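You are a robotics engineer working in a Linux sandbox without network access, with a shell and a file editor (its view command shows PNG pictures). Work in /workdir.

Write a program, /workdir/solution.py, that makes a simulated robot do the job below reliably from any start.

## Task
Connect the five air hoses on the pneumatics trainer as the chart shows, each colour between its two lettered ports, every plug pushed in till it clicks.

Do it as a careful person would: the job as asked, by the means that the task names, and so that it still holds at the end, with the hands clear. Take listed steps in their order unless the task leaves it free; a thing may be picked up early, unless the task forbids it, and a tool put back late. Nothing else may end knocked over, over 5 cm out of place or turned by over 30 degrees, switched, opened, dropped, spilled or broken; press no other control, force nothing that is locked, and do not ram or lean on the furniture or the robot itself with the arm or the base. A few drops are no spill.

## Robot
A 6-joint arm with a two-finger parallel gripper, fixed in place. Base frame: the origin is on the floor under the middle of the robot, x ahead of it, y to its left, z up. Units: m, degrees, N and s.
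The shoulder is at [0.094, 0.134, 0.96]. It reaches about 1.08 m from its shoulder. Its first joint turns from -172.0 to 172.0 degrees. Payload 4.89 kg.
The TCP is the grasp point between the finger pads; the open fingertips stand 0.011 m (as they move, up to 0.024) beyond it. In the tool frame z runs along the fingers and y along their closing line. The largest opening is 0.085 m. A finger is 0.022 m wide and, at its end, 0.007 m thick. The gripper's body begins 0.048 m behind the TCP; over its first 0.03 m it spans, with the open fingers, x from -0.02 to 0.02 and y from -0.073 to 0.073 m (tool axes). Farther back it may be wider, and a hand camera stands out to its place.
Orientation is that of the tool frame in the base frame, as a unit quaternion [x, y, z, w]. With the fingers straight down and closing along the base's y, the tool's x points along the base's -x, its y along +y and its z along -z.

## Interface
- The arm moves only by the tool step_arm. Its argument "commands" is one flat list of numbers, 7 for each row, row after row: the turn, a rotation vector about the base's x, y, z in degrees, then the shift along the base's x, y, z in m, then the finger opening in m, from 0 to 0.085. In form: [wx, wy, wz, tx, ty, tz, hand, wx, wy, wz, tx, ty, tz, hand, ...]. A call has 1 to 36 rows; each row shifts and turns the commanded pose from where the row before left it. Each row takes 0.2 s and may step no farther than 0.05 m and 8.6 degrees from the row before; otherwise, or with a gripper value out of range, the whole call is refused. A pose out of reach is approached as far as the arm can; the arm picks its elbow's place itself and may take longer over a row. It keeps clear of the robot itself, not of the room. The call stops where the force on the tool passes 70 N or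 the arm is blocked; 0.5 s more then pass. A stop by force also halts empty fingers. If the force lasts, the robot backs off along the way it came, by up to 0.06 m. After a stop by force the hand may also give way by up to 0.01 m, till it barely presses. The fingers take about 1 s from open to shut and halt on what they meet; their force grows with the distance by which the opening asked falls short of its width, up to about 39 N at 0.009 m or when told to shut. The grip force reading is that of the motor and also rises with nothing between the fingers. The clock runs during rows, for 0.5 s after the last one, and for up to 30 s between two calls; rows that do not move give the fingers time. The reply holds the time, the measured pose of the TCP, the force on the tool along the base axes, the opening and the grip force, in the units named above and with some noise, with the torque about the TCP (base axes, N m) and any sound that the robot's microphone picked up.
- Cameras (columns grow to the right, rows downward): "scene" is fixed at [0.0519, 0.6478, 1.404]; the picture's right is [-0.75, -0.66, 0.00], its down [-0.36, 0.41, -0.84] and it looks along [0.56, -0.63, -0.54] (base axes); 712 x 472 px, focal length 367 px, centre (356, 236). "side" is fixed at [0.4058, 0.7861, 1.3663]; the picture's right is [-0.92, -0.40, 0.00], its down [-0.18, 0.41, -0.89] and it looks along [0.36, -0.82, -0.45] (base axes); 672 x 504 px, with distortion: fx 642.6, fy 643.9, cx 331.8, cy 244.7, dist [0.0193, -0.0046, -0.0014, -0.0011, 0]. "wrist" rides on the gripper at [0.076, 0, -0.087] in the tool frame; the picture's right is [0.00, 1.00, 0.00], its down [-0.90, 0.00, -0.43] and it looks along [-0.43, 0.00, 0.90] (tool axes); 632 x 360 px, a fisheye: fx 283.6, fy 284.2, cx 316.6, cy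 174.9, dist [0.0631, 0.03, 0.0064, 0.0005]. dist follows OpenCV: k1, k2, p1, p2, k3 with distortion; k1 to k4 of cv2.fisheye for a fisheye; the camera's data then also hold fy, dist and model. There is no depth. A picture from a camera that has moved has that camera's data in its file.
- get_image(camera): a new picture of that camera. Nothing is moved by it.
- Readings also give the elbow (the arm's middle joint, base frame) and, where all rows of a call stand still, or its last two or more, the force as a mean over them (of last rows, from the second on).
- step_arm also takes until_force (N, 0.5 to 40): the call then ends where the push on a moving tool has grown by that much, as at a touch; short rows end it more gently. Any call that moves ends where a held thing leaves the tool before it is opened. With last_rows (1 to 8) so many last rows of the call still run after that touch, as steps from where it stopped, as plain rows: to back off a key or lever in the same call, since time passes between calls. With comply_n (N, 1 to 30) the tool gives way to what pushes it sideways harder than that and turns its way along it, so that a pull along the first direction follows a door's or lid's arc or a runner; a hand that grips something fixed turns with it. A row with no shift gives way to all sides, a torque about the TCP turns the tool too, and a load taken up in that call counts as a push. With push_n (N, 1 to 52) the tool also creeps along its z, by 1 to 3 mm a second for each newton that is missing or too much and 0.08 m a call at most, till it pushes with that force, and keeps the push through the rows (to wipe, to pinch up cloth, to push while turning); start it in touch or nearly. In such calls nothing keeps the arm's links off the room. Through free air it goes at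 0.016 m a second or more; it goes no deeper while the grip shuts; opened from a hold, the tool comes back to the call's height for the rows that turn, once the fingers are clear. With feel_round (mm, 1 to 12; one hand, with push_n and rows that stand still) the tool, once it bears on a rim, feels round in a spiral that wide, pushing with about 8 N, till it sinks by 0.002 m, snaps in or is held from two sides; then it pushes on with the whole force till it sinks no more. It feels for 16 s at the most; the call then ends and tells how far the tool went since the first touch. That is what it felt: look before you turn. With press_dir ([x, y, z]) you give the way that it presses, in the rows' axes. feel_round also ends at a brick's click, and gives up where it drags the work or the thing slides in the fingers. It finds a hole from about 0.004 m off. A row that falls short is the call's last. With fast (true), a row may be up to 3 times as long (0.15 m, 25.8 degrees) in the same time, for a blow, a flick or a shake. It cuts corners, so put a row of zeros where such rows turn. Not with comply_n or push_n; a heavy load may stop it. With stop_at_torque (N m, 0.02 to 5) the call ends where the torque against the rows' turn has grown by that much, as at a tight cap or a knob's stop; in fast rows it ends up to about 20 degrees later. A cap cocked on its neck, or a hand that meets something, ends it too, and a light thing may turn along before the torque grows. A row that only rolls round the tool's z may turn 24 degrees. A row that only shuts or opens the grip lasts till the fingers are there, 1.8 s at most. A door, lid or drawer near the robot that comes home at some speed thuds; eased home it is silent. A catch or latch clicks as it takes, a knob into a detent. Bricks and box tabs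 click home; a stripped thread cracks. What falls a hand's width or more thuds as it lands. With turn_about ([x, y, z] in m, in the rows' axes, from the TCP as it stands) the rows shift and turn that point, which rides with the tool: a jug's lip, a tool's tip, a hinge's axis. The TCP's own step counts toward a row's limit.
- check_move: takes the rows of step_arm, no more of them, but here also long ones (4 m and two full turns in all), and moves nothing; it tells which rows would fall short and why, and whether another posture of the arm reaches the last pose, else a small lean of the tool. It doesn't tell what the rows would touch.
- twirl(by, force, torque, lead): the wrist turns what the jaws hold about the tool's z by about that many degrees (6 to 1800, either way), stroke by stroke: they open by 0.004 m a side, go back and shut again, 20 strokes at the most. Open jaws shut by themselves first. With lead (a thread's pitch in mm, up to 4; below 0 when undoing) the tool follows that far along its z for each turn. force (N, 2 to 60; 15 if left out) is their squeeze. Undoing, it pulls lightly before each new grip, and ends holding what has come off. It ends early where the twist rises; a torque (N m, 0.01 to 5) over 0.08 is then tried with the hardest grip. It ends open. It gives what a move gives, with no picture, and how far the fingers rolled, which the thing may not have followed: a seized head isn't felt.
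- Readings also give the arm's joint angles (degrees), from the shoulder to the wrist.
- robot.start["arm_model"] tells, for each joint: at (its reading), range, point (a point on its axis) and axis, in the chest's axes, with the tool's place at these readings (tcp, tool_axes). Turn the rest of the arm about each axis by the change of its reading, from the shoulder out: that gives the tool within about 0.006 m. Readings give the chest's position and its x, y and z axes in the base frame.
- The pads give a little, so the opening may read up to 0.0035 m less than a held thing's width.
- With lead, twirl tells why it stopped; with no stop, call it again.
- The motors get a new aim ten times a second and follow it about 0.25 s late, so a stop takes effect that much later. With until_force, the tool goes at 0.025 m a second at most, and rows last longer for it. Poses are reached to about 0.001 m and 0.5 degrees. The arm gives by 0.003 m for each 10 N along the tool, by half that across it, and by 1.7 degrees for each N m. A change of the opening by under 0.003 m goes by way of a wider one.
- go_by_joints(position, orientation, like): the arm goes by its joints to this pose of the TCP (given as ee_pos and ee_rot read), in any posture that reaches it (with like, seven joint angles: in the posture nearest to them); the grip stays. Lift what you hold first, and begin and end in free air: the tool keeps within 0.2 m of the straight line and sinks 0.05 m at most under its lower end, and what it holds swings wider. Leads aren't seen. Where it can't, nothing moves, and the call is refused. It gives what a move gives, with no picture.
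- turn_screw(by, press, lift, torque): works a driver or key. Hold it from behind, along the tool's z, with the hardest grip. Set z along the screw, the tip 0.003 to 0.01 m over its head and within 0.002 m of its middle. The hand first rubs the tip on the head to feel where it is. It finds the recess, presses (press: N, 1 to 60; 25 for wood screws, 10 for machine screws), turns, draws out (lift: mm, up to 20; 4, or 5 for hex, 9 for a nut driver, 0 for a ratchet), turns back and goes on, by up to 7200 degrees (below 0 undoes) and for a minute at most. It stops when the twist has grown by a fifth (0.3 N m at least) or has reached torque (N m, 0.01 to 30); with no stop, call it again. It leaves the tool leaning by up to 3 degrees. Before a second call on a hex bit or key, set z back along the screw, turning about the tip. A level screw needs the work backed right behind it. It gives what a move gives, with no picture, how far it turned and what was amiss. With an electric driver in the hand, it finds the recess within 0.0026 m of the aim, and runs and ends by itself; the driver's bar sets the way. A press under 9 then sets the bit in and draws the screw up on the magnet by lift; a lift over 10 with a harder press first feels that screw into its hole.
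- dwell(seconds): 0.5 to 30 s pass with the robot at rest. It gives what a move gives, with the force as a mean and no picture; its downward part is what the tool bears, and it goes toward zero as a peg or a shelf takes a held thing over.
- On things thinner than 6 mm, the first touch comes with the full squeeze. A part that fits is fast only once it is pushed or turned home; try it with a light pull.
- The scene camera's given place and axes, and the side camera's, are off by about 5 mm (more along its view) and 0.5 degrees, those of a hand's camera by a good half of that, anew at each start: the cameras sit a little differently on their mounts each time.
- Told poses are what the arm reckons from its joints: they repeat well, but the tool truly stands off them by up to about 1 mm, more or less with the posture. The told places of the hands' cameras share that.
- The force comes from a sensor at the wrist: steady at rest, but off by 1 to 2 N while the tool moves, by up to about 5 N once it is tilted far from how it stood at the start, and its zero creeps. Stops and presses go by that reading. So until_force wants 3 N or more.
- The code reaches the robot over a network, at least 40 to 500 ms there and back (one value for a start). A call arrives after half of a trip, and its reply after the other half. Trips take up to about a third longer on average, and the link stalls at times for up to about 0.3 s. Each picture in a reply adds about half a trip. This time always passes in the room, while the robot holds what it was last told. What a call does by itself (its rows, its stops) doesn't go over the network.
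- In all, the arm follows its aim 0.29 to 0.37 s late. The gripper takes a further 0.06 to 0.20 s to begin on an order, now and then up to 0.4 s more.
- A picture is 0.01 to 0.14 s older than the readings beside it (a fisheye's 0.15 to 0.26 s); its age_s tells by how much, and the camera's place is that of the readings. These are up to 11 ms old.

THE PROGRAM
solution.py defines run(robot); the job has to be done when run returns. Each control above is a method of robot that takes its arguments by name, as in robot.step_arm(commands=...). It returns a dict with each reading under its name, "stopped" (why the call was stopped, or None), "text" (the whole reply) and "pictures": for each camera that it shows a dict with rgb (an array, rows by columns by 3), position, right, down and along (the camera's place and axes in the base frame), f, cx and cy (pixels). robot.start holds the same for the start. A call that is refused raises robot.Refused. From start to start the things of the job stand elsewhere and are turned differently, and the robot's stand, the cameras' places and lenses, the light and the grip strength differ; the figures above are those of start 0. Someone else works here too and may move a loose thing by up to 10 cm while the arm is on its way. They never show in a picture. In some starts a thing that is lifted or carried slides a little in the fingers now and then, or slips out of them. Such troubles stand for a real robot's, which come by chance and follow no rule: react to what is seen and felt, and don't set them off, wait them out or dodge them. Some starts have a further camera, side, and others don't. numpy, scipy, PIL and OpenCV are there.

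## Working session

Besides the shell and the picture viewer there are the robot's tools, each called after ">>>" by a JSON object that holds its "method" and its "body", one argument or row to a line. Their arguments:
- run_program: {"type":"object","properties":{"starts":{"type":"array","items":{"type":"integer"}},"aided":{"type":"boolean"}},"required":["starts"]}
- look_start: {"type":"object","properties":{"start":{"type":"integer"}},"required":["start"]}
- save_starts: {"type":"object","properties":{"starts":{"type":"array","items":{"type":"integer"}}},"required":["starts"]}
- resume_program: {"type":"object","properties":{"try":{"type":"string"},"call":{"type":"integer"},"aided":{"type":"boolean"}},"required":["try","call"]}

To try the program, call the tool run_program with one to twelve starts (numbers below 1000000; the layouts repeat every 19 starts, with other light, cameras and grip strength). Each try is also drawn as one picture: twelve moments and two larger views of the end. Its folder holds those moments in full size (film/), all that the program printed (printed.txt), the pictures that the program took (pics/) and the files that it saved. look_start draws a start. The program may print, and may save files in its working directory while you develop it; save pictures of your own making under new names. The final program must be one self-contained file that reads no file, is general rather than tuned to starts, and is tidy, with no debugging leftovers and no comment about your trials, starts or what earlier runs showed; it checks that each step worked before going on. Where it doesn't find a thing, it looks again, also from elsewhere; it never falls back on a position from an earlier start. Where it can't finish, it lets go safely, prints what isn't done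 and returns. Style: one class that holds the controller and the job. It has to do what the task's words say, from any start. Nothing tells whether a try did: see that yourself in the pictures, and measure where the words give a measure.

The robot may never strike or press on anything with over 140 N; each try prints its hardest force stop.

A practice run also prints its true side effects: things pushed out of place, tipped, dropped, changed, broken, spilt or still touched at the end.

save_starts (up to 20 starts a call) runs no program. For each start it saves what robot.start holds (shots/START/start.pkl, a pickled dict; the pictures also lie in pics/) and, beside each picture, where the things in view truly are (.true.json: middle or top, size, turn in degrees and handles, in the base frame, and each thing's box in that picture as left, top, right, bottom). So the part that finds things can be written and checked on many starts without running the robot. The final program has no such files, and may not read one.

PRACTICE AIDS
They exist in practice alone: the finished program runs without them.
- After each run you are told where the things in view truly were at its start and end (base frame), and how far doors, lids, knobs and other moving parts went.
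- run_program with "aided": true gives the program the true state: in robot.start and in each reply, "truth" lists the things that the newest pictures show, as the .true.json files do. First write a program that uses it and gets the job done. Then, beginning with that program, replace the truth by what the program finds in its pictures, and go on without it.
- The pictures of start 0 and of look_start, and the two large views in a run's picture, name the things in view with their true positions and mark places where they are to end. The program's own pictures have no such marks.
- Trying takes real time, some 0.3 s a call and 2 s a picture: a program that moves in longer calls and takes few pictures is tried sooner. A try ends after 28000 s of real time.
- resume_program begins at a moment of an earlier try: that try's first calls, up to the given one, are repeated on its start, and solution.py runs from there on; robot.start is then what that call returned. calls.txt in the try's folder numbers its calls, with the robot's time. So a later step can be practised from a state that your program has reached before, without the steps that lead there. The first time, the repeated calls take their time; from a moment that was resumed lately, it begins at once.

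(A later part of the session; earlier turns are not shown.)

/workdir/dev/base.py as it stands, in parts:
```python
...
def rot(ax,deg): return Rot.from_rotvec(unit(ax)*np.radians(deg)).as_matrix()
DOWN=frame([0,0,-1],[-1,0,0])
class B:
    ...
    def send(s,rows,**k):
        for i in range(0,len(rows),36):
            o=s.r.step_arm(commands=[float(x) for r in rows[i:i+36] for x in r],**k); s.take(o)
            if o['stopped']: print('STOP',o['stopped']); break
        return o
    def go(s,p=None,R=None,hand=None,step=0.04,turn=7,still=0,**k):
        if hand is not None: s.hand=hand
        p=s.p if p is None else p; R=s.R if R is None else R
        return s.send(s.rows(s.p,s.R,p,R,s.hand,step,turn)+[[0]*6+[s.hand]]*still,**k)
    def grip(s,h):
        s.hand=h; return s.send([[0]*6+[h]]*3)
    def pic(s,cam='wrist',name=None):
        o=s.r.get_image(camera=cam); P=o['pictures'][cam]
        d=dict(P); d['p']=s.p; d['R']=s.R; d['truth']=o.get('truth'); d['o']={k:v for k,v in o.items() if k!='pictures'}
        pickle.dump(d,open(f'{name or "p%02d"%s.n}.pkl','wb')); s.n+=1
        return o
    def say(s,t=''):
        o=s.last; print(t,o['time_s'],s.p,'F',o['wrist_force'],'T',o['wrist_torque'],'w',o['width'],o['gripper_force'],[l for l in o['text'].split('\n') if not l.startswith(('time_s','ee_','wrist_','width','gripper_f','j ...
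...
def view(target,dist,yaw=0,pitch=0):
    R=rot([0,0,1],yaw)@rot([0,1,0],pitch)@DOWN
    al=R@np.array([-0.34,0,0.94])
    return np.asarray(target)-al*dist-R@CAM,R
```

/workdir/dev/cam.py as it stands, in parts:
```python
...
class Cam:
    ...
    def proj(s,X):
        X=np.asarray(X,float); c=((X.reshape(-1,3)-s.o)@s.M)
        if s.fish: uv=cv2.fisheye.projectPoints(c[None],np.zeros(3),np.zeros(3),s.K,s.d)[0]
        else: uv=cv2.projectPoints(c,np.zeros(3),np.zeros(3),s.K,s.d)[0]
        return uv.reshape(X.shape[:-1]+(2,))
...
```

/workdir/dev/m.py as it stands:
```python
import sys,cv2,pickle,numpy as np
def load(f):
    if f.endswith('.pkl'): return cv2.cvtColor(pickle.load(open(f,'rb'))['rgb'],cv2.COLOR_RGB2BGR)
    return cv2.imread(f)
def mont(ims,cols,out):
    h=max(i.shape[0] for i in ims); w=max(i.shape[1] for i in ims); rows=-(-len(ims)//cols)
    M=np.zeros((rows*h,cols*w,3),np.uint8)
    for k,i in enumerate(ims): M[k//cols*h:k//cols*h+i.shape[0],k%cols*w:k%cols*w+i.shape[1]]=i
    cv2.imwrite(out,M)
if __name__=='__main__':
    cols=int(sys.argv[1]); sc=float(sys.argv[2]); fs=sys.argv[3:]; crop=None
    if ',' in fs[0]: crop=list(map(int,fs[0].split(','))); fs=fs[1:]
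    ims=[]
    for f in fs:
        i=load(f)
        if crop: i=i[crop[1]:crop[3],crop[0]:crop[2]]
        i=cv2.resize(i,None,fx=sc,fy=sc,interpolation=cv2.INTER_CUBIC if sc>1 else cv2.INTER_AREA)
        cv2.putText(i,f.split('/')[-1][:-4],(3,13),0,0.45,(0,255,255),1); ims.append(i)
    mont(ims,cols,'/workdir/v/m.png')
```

View /workdir/v/a.png

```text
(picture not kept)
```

View /workdir/v/m.png

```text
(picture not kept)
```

```bash
cd /workdir; ls . dev runs; cat runs/003_start9/calls.txt | tail -5
cat > dev/e3.py <<'E'
def plugs(o,c): return [(t['centre'],t['yaw'],t['tilt']) for t in o['truth'] if t['name']==c+' hose plug']
def run(robot):
    b=B(robot)
    R=b.R
    b.go([0.62,0.32,1.2],R,step=0.02,still=8); b.say('up'); print(plugs(b.pic('side'),'orange'))
    b.pic()
    for ang in (-25,-45):
        b.go([0.62,0.32,1.15],rot([0,1,0],ang)@R,step=0.02,still=8); b.say('up'); print(plugs(b.pic('side'),'orange'))
    b.go([0.62,0.32,1.15],R,step=0.02,still=8); b.say('up'); print(plugs(b.pic('side'),'orange'))
    a=np.radians(-4); Rb=np.array([[np.cos(a),-np.sin(a),0],[np.sin(a),np.cos(a),0],[0,0,1]]); c=np.array([0.68,0.032,0])
    E=c+Rb@[-0.0423,0.17,0.903]
    off=np.array([0.0193,0.0003,-0.012-0.023])
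    b.go(E-off+[0,0,0.2],R,step=0.02,still=3)
    b.go(E-off+[0,0,0.006],R,step=0.02,still=3); b.say('above'); print(plugs(b.pic('side'),'orange')); b.pic()
    b.go(E-off-[0,0,0.015],R,step=0.001,until_force=4); b.say('touch'); print(b.p+off-E); print(plugs(b.pic(),'orange'))
    b.send([[0]*7]*10,push_n=20,feel_round=3,press_dir=[0,0,-1]); b.say('feel'); print(b.p+off-E); o=b.pic(); print(plugs(o,'orange')); print(b.last.keys())
    b.grip(0.03); b.say('open')
    b.go(b.p-R[:,2]*0.06,R,still=3); o=b.pic('side'); print(plugs(o,'orange')); b.pic()
E
cat dev/base.py dev/e3.py > solution.py
```

```text
.:
dev
pics
runs
shots
solution.py
start0
sum.py
v

dev:
base.py
cam.py
e1.py
e2.py
g1.py
m.py

runs:
002_start9
003_start9
21 27.6 s step_arm
22 27.8 s get_image
23 29.8 s step_arm
24 30.0 s get_image
25 30.3 s get_image
```

>>> {"method": "resume_program", "body": {
  "try": "003_start9",
  "call": 25,
  "aided": true
}}

```text
start 9: the program ran to its end; ended at 66 s after 21 calls; force stops 0; side effects: none; picture: runs/004_start9/film.png
truly, at the start (base frame, m): red air hose middle [0.736, -0.233, 0.853]; red hose plug middle [0.639, -0.214, 0.856], turned -176.0 degrees; red hose plug middle [0.64, -0.254, 0.856], turned 158.0 degrees; yellow air hose middle [0.745, 0.379, 0.853]; yellow hose plug middle [0.648, 0.4, 0.856], turned 179.0 degrees; yellow hose plug middle [0.648, 0.36, 0.856], turned 175.0 degrees; blue air hose middle [0.817, -0.345, 0.853]; blue hose plug middle [0.733, -0.295, 0.856], turned 161.0 degrees; blue hose plug middle [0.72, -0.333, 0.856], turned -178.0 degrees; green air hose middle [0.798, 0.458, 0.853]; green hose plug middle [0.703, 0.48, 0.856], turned 168.0 degrees; green hose plug middle [0.702,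 0.44, 0.856], turned 166.0 degrees; orange air hose middle [0.78, 0.305, 0.853]; orange hose plug middle [0.684, 0.325, 0.856], turned -179.0 degrees; orange hose plug middle [0.684, 0.286, 0.856], turned 174.0 degrees; pneumatics trainer middle [0.68, 0.032, 0.879], turned -94.0 degrees
truly, at the end (base frame, m): red air hose middle [0.736, -0.233, 0.853]; red hose plug middle [0.639, -0.214, 0.856], turned -176.0 degrees; red hose plug middle [0.64, -0.254, 0.856], turned 158.0 degrees; yellow air hose middle [0.745, 0.379, 0.853]; yellow hose plug middle [0.648, 0.4, 0.856], turned 179.0 degrees; yellow hose plug middle [0.648, 0.36, 0.856], turned 175.0 degrees; blue air hose middle [0.817, -0.345, 0.853]; blue hose plug middle [0.733, -0.295, 0.856], turned 161.0 degrees; blue hose plug middle [0.72, -0.333, 0.856], turned -178.0 degrees; green air hose middle [0.798, 0.458, 0.853]; green hose plug middle [0.703, 0.48, 0.856], turned 168.0 degrees; green hose plug middle [0.702, 0.44, 0.856], turned 166.0 degrees; orange air hose middle [0.674, 0.168, 0.904]; orange hose plug middle [0.647, 0.204, 0.921], turned 1.0 degrees; orange hose plug middle [0.663, 0.266, 0.859], turned -8.0 degrees; pneumatics trainer middle [0.68, 0.032, 0.879], turned -94.0 degrees
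up 35.8 [0.6197 0.3202 1.2006] F [1.2, 0.9, -0.9] T [-0.14, -0.01, -0.03] w 0.0149 23.5 ['mean force: [1.44, 0.9, -0.9]']
[([0.639, 0.32, 1.188], 1.0, 1), ([0.672, 0.292, 0.945], 95.0, 2)]
up 39.7 [0.6204 0.32   1.1498] F [1.4, 1.2, -0.5] T [-0.12, -0.07, -0.08] w 0.0149 24.0 ['mean force: [1.24, 1.23, -0.41]']
[([0.643, 0.32, 1.147], 1.0, 25), ([0.649, 0.291, 0.904], 74.0, 3)]
up 43.1 [0.6201 0.3197 1.1501] F [1.5, 1.5, -2.0] T [-0.11, -0.36, -0.14] w 0.0149 23.8 ['mean force: [1.37, 1.4, -1.53]']
[([0.642, 0.32, 1.155], 1.0, 44), ([0.65, 0.291, 0.903], 74.0, 3)]
up 47.2 [0.6205 0.3199 1.1499] F [1.6, 1.3, -0.7] T [-0.16, 0.03, -0.07] w 0.0149 23.5 ['mean force: [1.5, 1.1, -0.99]']
[([0.64, 0.32, 1.138], 1.0, 0), ([0.655, 0.293, 0.886], 87.0, 3)]
above 53.7 [0.6304 0.204  0.9444] F [1.7, 0.7, -0.4] T [-0.1, 0.06, -0.01] w 0.0149 24.5 ['mean force: [1.61, 1.07, -0.45]']
[([0.649, 0.204, 0.932], 1.0, 1), ([0.663, 0.266, 0.859], -8.0, 77)]
STOP stopped in row 6: the force on the tool changed by as much as was asked; the commanded pose now lies on the row's line, as far along as the tool got
touch 56.2 [0.6298 0.204  0.942 ] F [-0.4, 0.7, 0.0] T [-0.11, 0.12, 0.01] w 0.0149 23.7 ["stopped in row 6: the force on the tool changed by as much as was asked; the commanded pose now lies on the row's line, as far along as the tool got"]
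[-0.0006 -0.0002  0.004 ]
[([0.648, 0.204, 0.93], 1.0, 4), ([0.663, 0.266, 0.859], -8.0, 77)]
STOP stopped in row 10: it sank and bears again, or is held from two sides; the commanded pose is now the measured one
feel 61.3 [0.6262 0.2043 0.9302] F [1.5, 1.0, -0.4] T [-0.12, -0.06, -0.05] w 0.0149 24.5 ['mean force: [-1.29, 0.86, 10.68]', 'the tool went since the first touch: [-0.0038, 0.0003, -0.0098]', 'heard: snap', 'stopped in row 10: it sank and bears again, or is held from two sides; the commanded pose is now the measured one']
[-0.0042  0.0001 -0.0078]
[([0.647, 0.204, 0.921], 1.0, 1), ([0.663, 0.266, 0.859], -8.0, 77)]
dict_keys(['stopped', 'text', 'time_s', 'ee_pos', 'ee_rot', 'wrist_force', 'mean force', 'wrist_torque', 'width', 'gripper_force', 'joint angles', 'elbow', "joints allow a turn about the tool's z of", 'the tool went since the first touch', 'chest position', 'chest axes', 'heard', 'stopped in row 10', 'truth', 'pictures'])
open 63.5 [0.6262 0.2043 0.9302] F [1.6, 1.0, -0.5] T [-0.13, 0.0, -0.05] w 0.0301 0.1 ['mean force: [1.54, 1.04, -0.57]']
[([0.647, 0.204, 0.921], 1.0, 0), ([0.663, 0.266, 0.859], -8.0, 77)]
```

```bash
cd /workdir; r=runs/004_start9; ls $r; python3 dev/m.py 3 1.5 100,0,520,440 $r/p0[02345].pkl $r/p09.pkl; cp v/m.png v/a.png;  python3 dev/m.py 2 2 90,80,540,360 $r/p0[678].pkl $r/p10.pkl
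```

```text
calls.txt
film
film.png
p00.pkl
p01.pkl
p02.pkl
p03.pkl
p04.pkl
p05.pkl
p06.pkl
p07.pkl
p08.pkl
p09.pkl
p10.pkl
pics
printed.txt
solution.py
```

View /workdir/v/a.png

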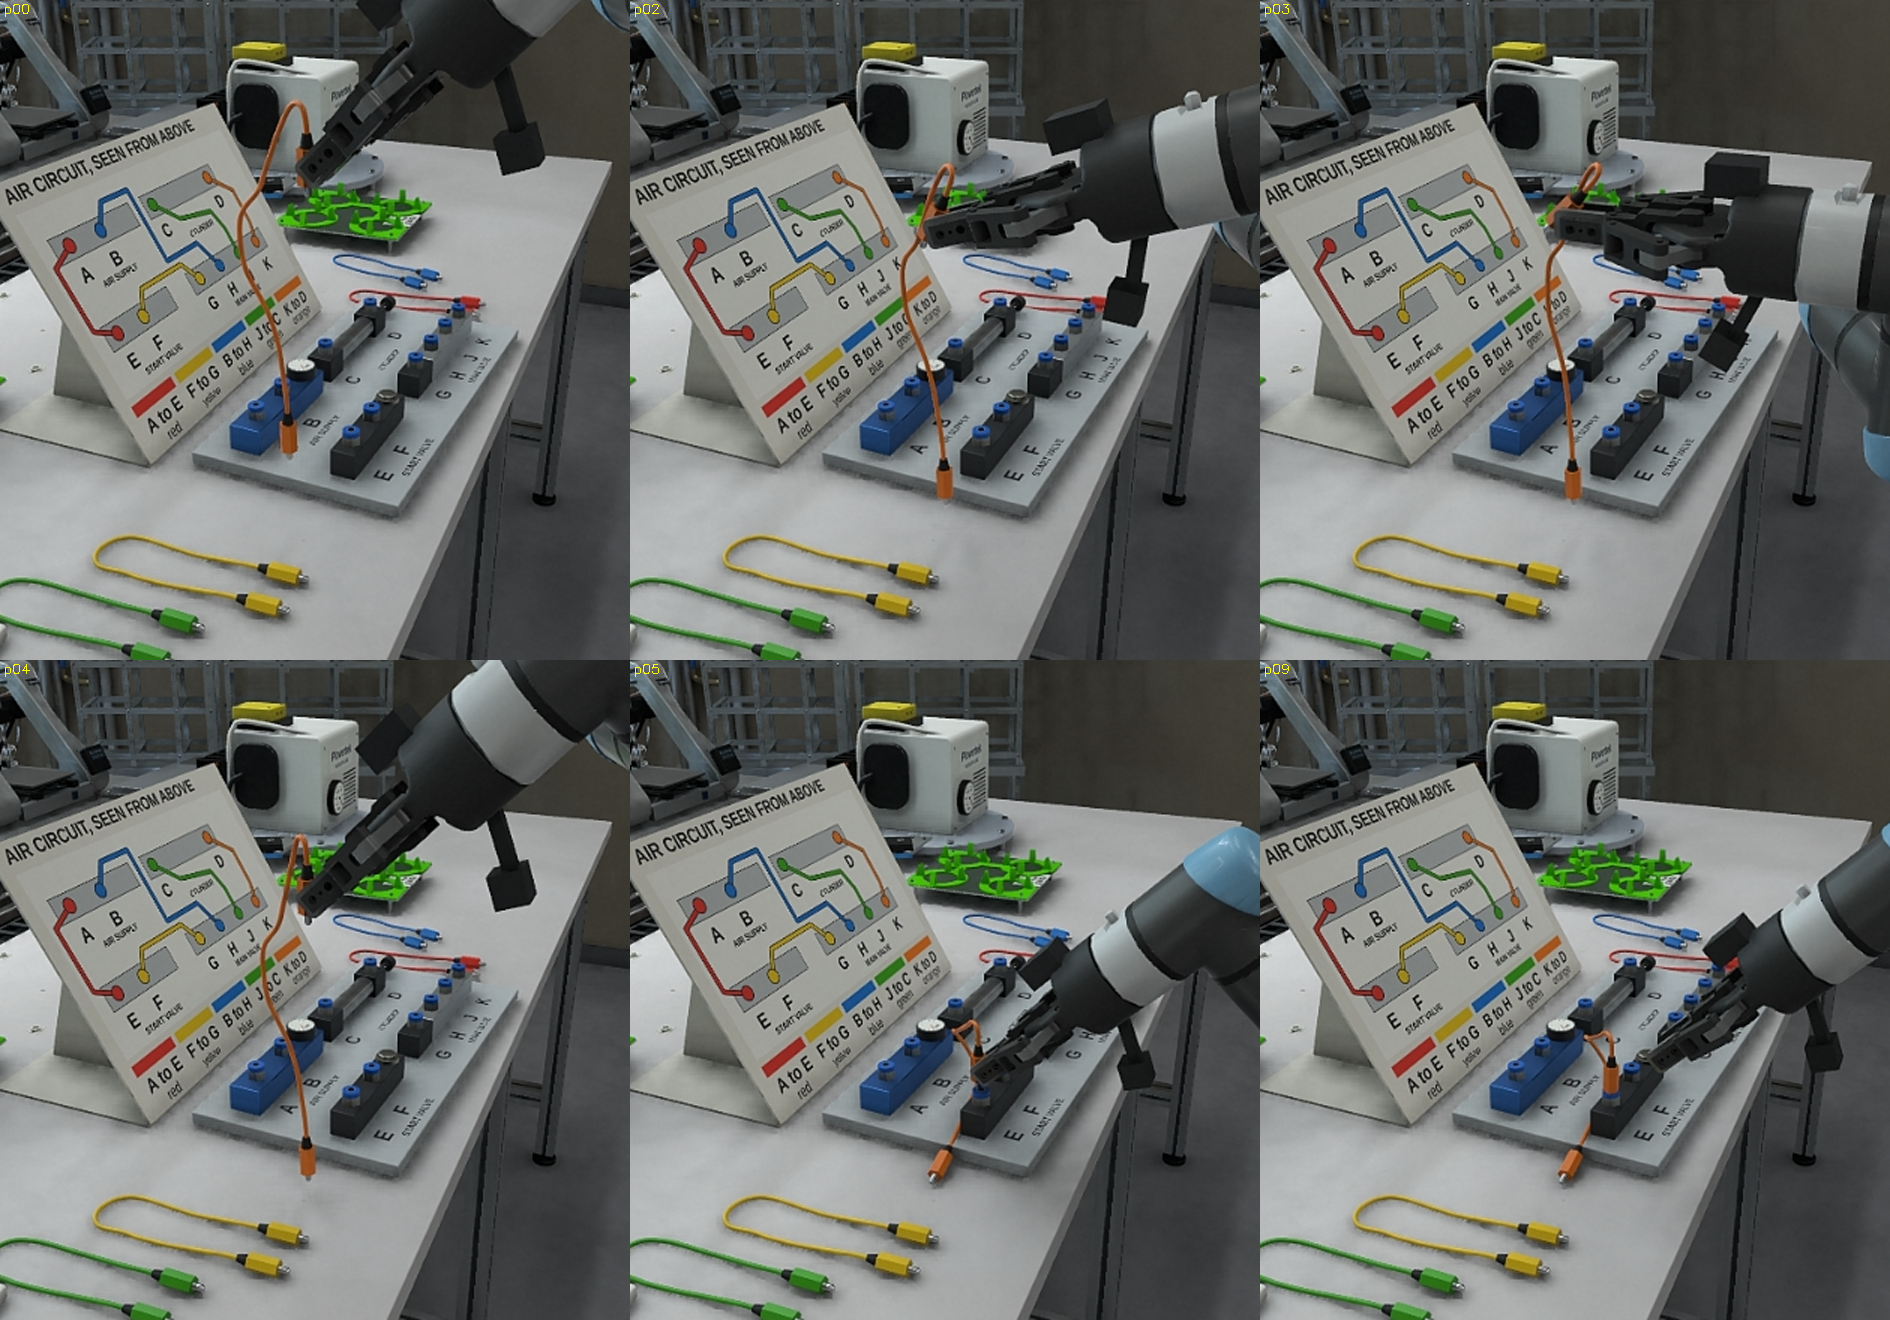

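View /workdir/v/m.png

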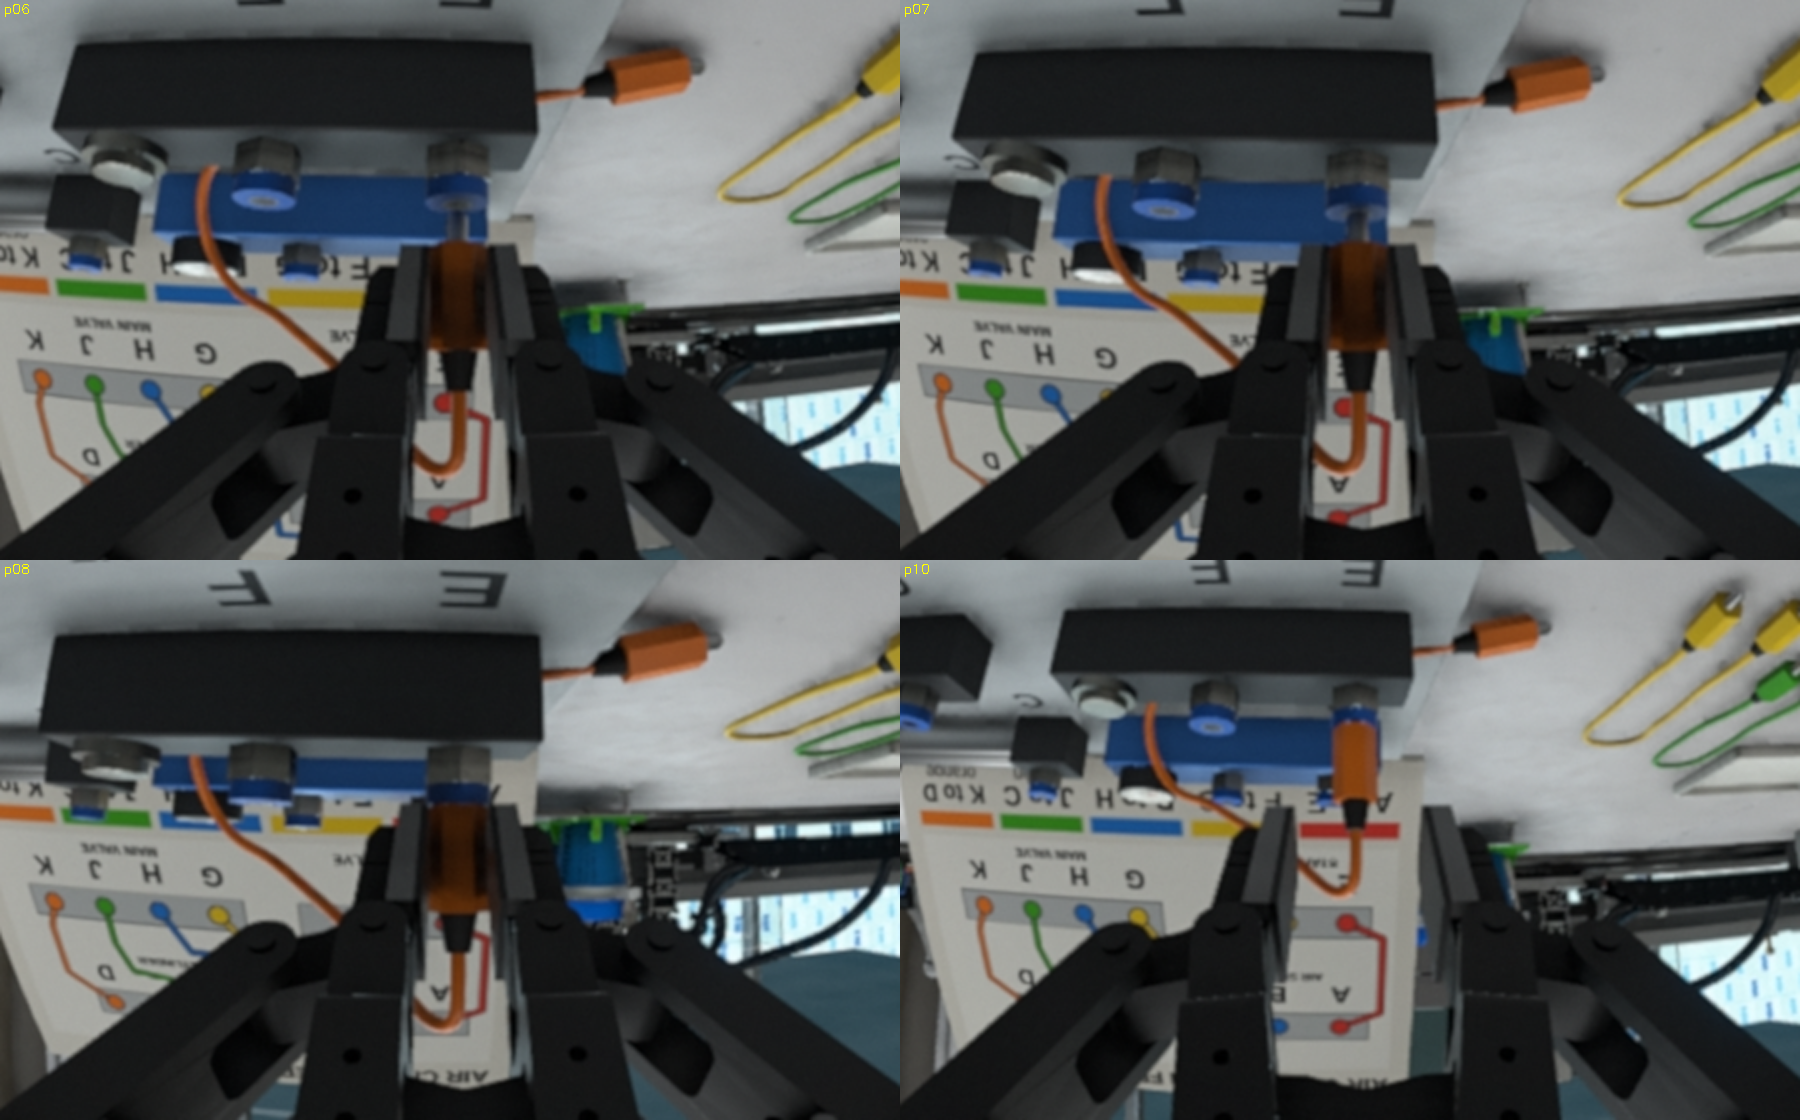

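```bash
cd /workdir; cat > dev/g2.py <<'E'
from cam import *
from m import mont
import itertools
def box(lo,hi,M=np.eye(3),o=np.zeros(3)):
    return np.array(list(itertools.product(*zip(lo,hi))))@M.T+o
CM=np.array([[0,1,0],[-0.903,0,-0.43],[-0.43,0,0.903]]).T
boxes=[box([-0.021,-0.015,-0.03],[0.021,0.015,-0.002],CM,np.array([0.076,0,-0.087])),
 box([-0.062,-0.018,-0.112],[-0.037,0.018,-0.07]),box([-0.04,-0.04,-0.19],[0.04,0.04,-0.078]),box([-0.011,-0.015,-0.014],[0.011,0.015,0.024])]
ims=[]
for f in ['004_start9/p00','004_start9/p03','004_start9/p04','003_start9/p10','003_start9/p01','002_start9/p10']:
    c=Cam(f'../runs/{f}.pkl'); p,R=c.P['p'],c.P['R']; S=3
    m=c.proj(p-R[:,2]*0.07).astype(int); im=cv2.cvtColor(c.rgb,cv2.COLOR_RGB2BGR); im=(255*(im/255.)**0.6).astype(np.uint8)
    im=cv2.warpAffine(im,np.array([[S,0,-S*(m[0]-105)],[0,S,-S*(m[1]-100)]],float),(630,600),flags=cv2.INTER_CUBIC)
    for b in boxes:
        uv=((c.proj(b@R.T+p)-m+[105,100])*S).astype(int)
        for i in range(8):
            for k in (1,2,4):
                if i&k==0: cv2.line(im,tuple(map(int,uv[i])),tuple(map(int,uv[i|k])),(0,255,255),1)
    ims.append(im)
mont(ims,3,'../v/m.png')
E
cd dev; python3 g2.py; cd ..
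cat > dev/e4.py <<'E'
def run(robot):
    b=B(robot); T=None
    for y in (0.12,-0.12):
        b.go([0.6,y,1.2],rot([0,1,0],-15)@DOWN,still=2); o=b.pic()
        T=T or next((t for t in o['truth'] if 'trainer' in t['name']),None)
    c=np.array(T['centre']); c[2]=0.9
    for d,dist,yaw,pt in (([0.17,0,0.07],0.4,0,-25),([-0.02,-0.04,0],0.27,70,5),([0,0,0],0.25,0,-15),([-0.02,0.0,0],0.27,-70,5),([0,0.36,-0.05],0.33,0,0),([0,0.44,-0.05],0.33,-40,5),([0,-0.34,-0.05],0.33,0,0),([0,-0.4,-0.05],0.33,40,5)):
        p,R=view(c+d,dist,yaw,pt)
        b.go(p,R,still=2); b.pic()
E
cat dev/base.py dev/e4.py > solution.py
```

```text
(no output)
```

View /workdir/v/m.png

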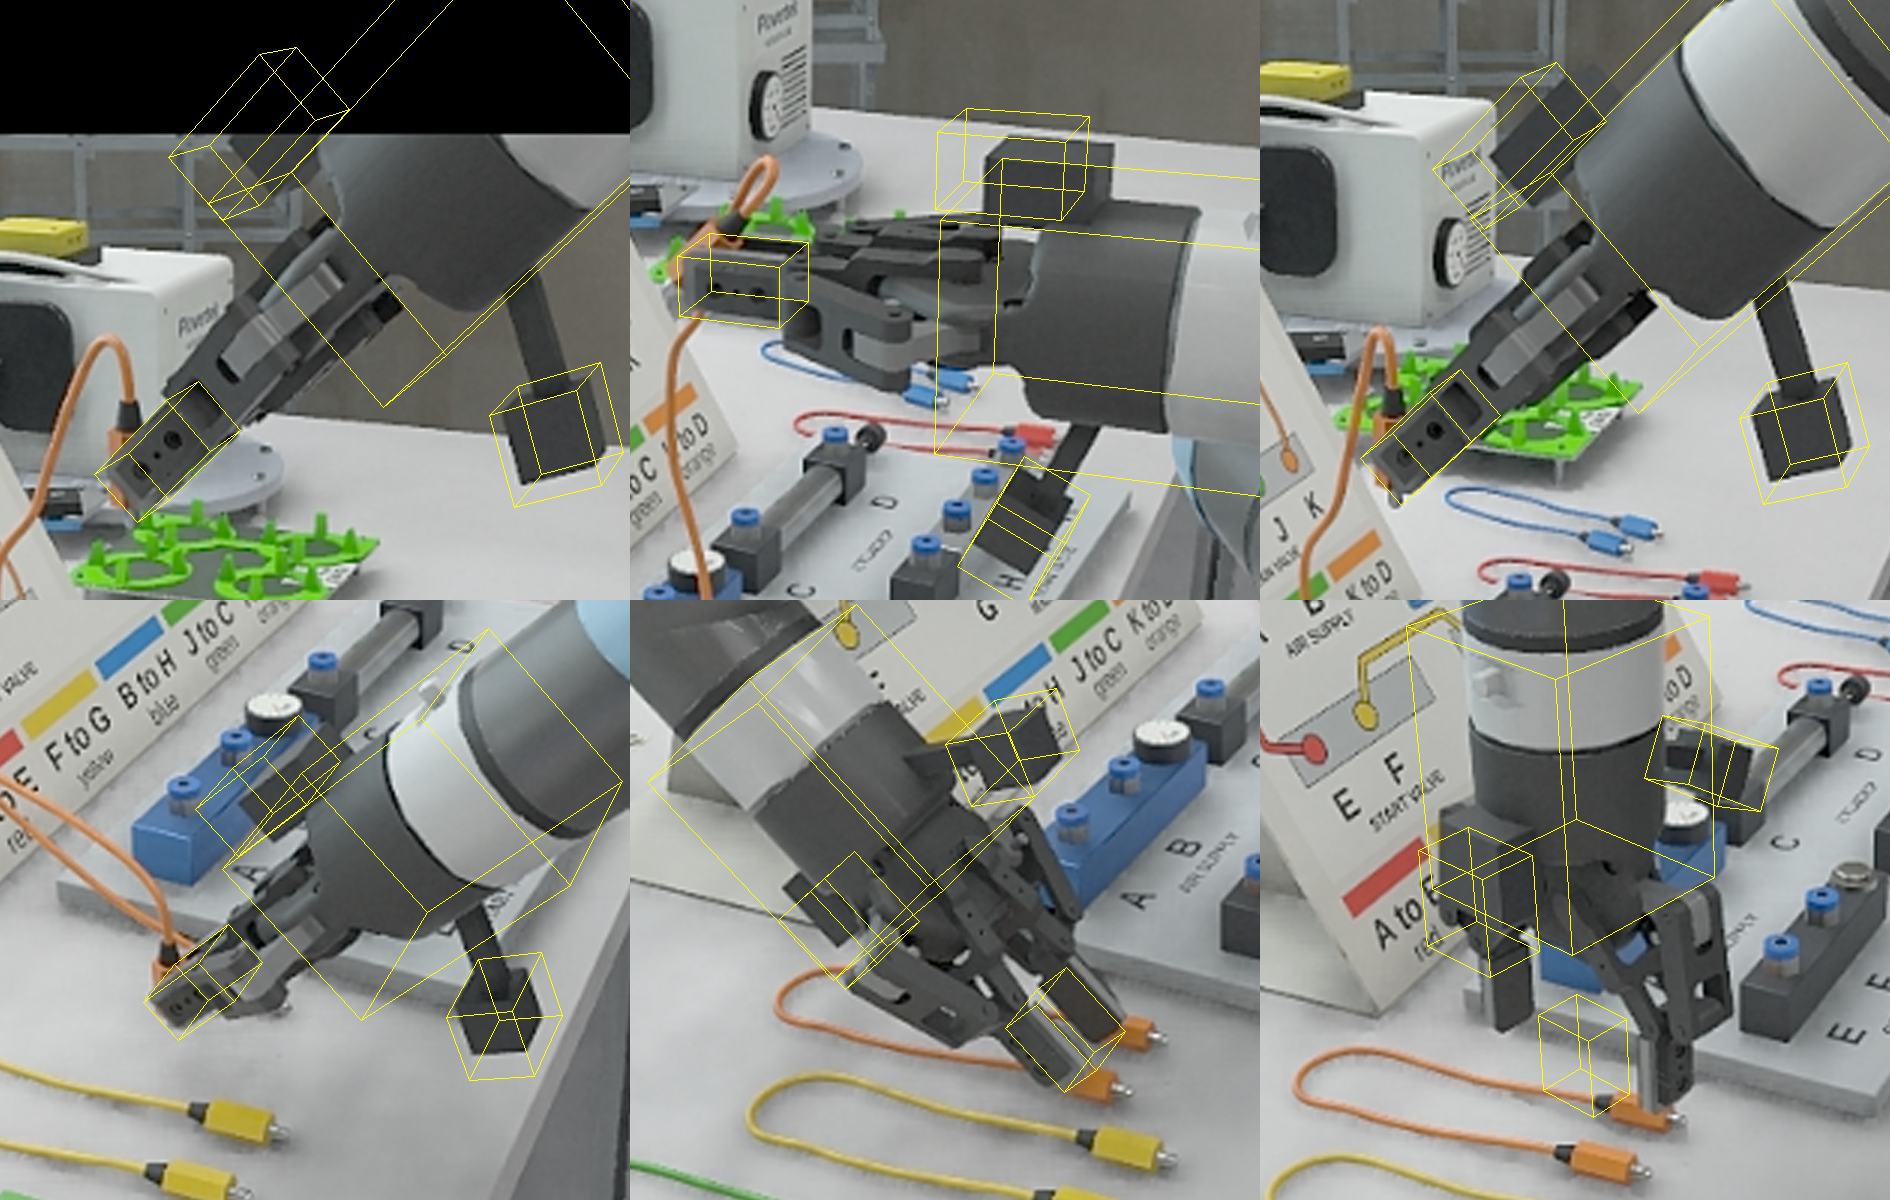

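>>> {"method": "run_program", "body": {
  "starts": [1,12,16,18],
  "aided": true
}}

```text
start 1: the program ran to its end; ended at 32 s after 20 calls; force stops 0; side effects: none; picture: runs/005_start1/film.png
truly, at the start (base frame, m): red air hose middle [0.938, -0.164, 0.853]; red hose plug middle [0.84, -0.154, 0.856], turned -171.0 degrees; red hose plug middle [0.843, -0.194, 0.856], turned 163.0 degrees; yellow air hose middle [0.783, 0.478, 0.859]; yellow hose plug middle [0.684, 0.481, 0.856], turned 8.0 degrees; yellow hose plug middle [0.693, 0.442, 0.856], turned -150.0 degrees; blue air hose middle [0.838, -0.304, 0.853]; blue hose plug middle [0.741, -0.291, 0.856], turned -176.0 degrees; blue hose plug middle [0.744, -0.331, 0.856], turned -155.0 degrees; green air hose middle [0.874, 0.468, 0.853]; green hose plug middle [0.784, 0.508, 0.856], turned 98.0 degrees; green hose plug middle [0.775, 0.469, 0.856], turned 157.0 degrees; orange air hose middle [0.793, 0.368, 0.853]; orange hose plug middle [0.695, 0.381, 0.856], turned -174.0 degrees; orange hose plug middle [0.698, 0.341, 0.856], turned 179.0 degrees; pneumatics trainer middle [0.795, 0.096, 0.879], turned -94.0 degrees
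truly, at the end (base frame, m): red air hose middle [0.938, -0.164, 0.853]; red hose plug middle [0.84, -0.154, 0.856], turned -171.0 degrees; red hose plug middle [0.843, -0.194, 0.856], turned 163.0 degrees; yellow air hose middle [0.783, 0.478, 0.859]; yellow hose plug middle [0.684, 0.481, 0.856], turned 8.0 degrees; yellow hose plug middle [0.693, 0.442, 0.856], turned -150.0 degrees; blue air hose middle [0.838, -0.304, 0.853]; blue hose plug middle [0.741, -0.291, 0.856], turned -176.0 degrees; blue hose plug middle [0.744, -0.331, 0.856], turned -155.0 degrees; green air hose middle [0.874, 0.468, 0.853]; green hose plug middle [0.784, 0.508, 0.856], turned 98.0 degrees; green hose plug middle [0.775, 0.469, 0.856], turned 157.0 degrees; orange air hose middle [0.793, 0.368, 0.853]; orange hose plug middle [0.695, 0.381, 0.856], turned -174.0 degrees; orange hose plug middle [0.698, 0.341, 0.856], turned 179.0 degrees; cup pallet middle [1.0, -0.455, 0.875], turned -90.0 degrees

start 12: the program ran to its end; ended at 35 s after 20 calls; force stops 0; side effects: none; picture: runs/005_start12/film.png
truly, at the start (base frame, m): red air hose middle [0.877, -0.363, 0.853]; red hose plug middle [0.779, -0.364, 0.856], turned -164.0 degrees; red hose plug middle [0.787, -0.403, 0.857], turned -167.0 degrees; yellow air hose middle [0.883, 0.192, 0.854]; yellow hose plug middle [0.803, 0.252, 0.856], turned -103.0 degrees; yellow hose plug middle [0.787, 0.214, 0.857], turned -26.0 degrees; blue air hose middle [0.723, -0.387, 0.853]; blue hose plug middle [0.635, -0.358, 0.856], turned 139.0 degrees; blue hose plug middle [0.657, -0.392, 0.856], turned -60.0 degrees; green air hose middle [0.766, 0.268, 0.853]; green hose plug middle [0.692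, 0.332, 0.856], turned 150.0 degrees; green hose plug middle [0.673, 0.297, 0.856], turned 134.0 degrees; orange air hose middle [0.782, 0.174, 0.853]; orange hose plug middle [0.683, 0.178, 0.856], turned -151.0 degrees; orange hose plug middle [0.69, 0.139, 0.856], turned 175.0 degrees
truly, at the end (base frame, m): red air hose middle [0.877, -0.363, 0.853]; red hose plug middle [0.779, -0.364, 0.856], turned -164.0 degrees; red hose plug middle [0.787, -0.403, 0.857], turned -167.0 degrees; yellow air hose middle [0.883, 0.192, 0.854]; yellow hose plug middle [0.803, 0.252, 0.856], turned -103.0 degrees; yellow hose plug middle [0.787, 0.214, 0.857], turned -26.0 degrees; blue air hose middle [0.723, -0.387, 0.853]; blue hose plug middle [0.635, -0.358, 0.856], turned 139.0 degrees; blue hose plug middle [0.657, -0.392, 0.856], turned -60.0 degrees; green air hose middle [0.766, 0.268, 0.853]; green hose plug middle [0.692, 0.332, 0.856], turned 150.0 degrees; green hose plug middle [0.673, 0.297, 0.856], turned 134.0 degrees; orange air hose middle [0.782, 0.174, 0.853]; orange hose plug middle [0.683, 0.178, 0.856], turned -151.0 degrees; orange hose plug middle [0.69, 0.139, 0.856], turned 175.0 degrees; cup pallet middle [0.95, -0.655, 0.875], turned -90.0 degrees

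start 16: the program ran to its end; ended at 39 s after 20 calls; force stops 0; side effects: none; picture: runs/005_start16/film.png
truly, at the start (base frame, m): red air hose middle [0.773, -0.422, 0.853]; red hose plug middle [0.696, -0.361, 0.856], turned 156.0 degrees; red hose plug middle [0.678, -0.396, 0.856], turned 131.0 degrees; yellow air hose middle [0.795, 0.229, 0.853]; yellow hose plug middle [0.698, 0.25, 0.856], turned 179.0 degrees; yellow hose plug middle [0.698, 0.21, 0.856], turned 175.0 degrees; blue air hose middle [0.871, -0.542, 0.853]; blue hose plug middle [0.801, -0.474, 0.856], turned 148.0 degrees; blue hose plug middle [0.779, -0.508, 0.856], turned 169.0 degrees; green air hose middle [0.819, 0.336, 0.853]; green hose plug middle [0.721, 0.353, 0.856], turned 145.0 degrees; green hose plug middle [0.739, 0.318, 0.856], turned -76.0 degrees; orange air hose middle [0.749, 0.149, 0.853]; orange hose plug middle [0.653, 0.173, 0.856], turned 179.0 degrees; orange hose plug middle [0.652, 0.133, 0.856], turned 172.0 degrees; pneumatics trainer middle [0.754, -0.114, 0.879], turned -92.0 degrees
truly, at the end (base frame, m): red air hose middle [0.773, -0.422, 0.853]; red hose plug middle [0.696, -0.361, 0.856], turned 156.0 degrees; red hose plug middle [0.678, -0.396, 0.856], turned 131.0 degrees; yellow air hose middle [0.795, 0.229, 0.853]; yellow hose plug middle [0.698, 0.25, 0.856], turned 179.0 degrees; yellow hose plug middle [0.698, 0.21, 0.856], turned 175.0 degrees; blue air hose middle [0.871, -0.542, 0.853]; blue hose plug middle [0.801, -0.474, 0.856], turned 148.0 degrees; blue hose plug middle [0.779, -0.508, 0.856], turned 169.0 degrees; green air hose middle [0.819, 0.336, 0.853]; green hose plug middle [0.721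, 0.353, 0.856], turned 145.0 degrees; green hose plug middle [0.739, 0.318, 0.856], turned -76.0 degrees; orange air hose middle [0.749, 0.149, 0.853]; orange hose plug middle [0.653, 0.173, 0.856], turned 179.0 degrees; orange hose plug middle [0.652, 0.133, 0.856], turned 172.0 degrees; cup pallet middle [0.95, -0.655, 0.875], turned -90.0 degrees

start 18: the program ran to its end; ended at 32 s after 20 calls; force stops 0; side effects: none; picture: runs/005_start18/film.png
truly, at the start (base frame, m): red air hose middle [0.934, -0.153, 0.853]; red hose plug middle [0.835, -0.147, 0.856], turned -168.0 degrees; red hose plug middle [0.841, -0.186, 0.856], turned 166.0 degrees; yellow air hose middle [0.968, 0.428, 0.854]; yellow hose plug middle [0.873, 0.457, 0.856], turned -113.0 degrees; yellow hose plug middle [0.871, 0.417, 0.857], turned -5.0 degrees; blue air hose middle [0.84, -0.263, 0.853]; blue hose plug middle [0.743, -0.275, 0.856], turned -161.0 degrees; blue hose plug middle [0.756, -0.313, 0.856], turned -140.0 degrees; green air hose middle [0.892, 0.548, 0.853]; green hose plug middle [0.795, 0.566, 0.856], turned 171.0 degrees; green hose plug middle [0.796, 0.526, 0.856], turned 168.0 degrees; orange air hose middle [0.89, 0.416, 0.853]; orange hose plug middle [0.792, 0.427, 0.856], turned -157.0 degrees; orange hose plug middle [0.796, 0.388, 0.856], turned 161.0 degrees
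truly, at the end (base frame, m): red air hose middle [0.934, -0.153, 0.853]; red hose plug middle [0.835, -0.147, 0.856], turned -168.0 degrees; red hose plug middle [0.841, -0.186, 0.856], turned 166.0 degrees; yellow air hose middle [0.968, 0.428, 0.854]; yellow hose plug middle [0.873, 0.457, 0.856], turned -113.0 degrees; yellow hose plug middle [0.871, 0.417, 0.857], turned -5.0 degrees; blue air hose middle [0.84, -0.263, 0.853]; blue hose plug middle [0.743, -0.275, 0.856], turned -161.0 degrees; blue hose plug middle [0.756, -0.313, 0.856], turned -140.0 degrees; green air hose middle [0.892, 0.548, 0.853]; green hose plug middle [0.795, 0.566, 0.856], turned 171.0 degrees; green hose plug middle [0.796, 0.526, 0.856], turned 168.0 degrees; orange air hose middle [0.89, 0.416, 0.853]; orange hose plug middle [0.792, 0.427, 0.856], turned -157.0 degrees; orange hose plug middle [0.796, 0.388, 0.856], turned 161.0 degrees; cup pallet middle [1.05, -0.455, 0.875], turned -90.0 degrees
```

```bash
cd /workdir; python3 dev/m.py 3 1 runs/005_start18/p0[012345].pkl runs/005_start12/p0[246].pkl runs/005_start16/p0[48].pkl runs/005_start1/p06.pkl
```

```text
(no output)
```

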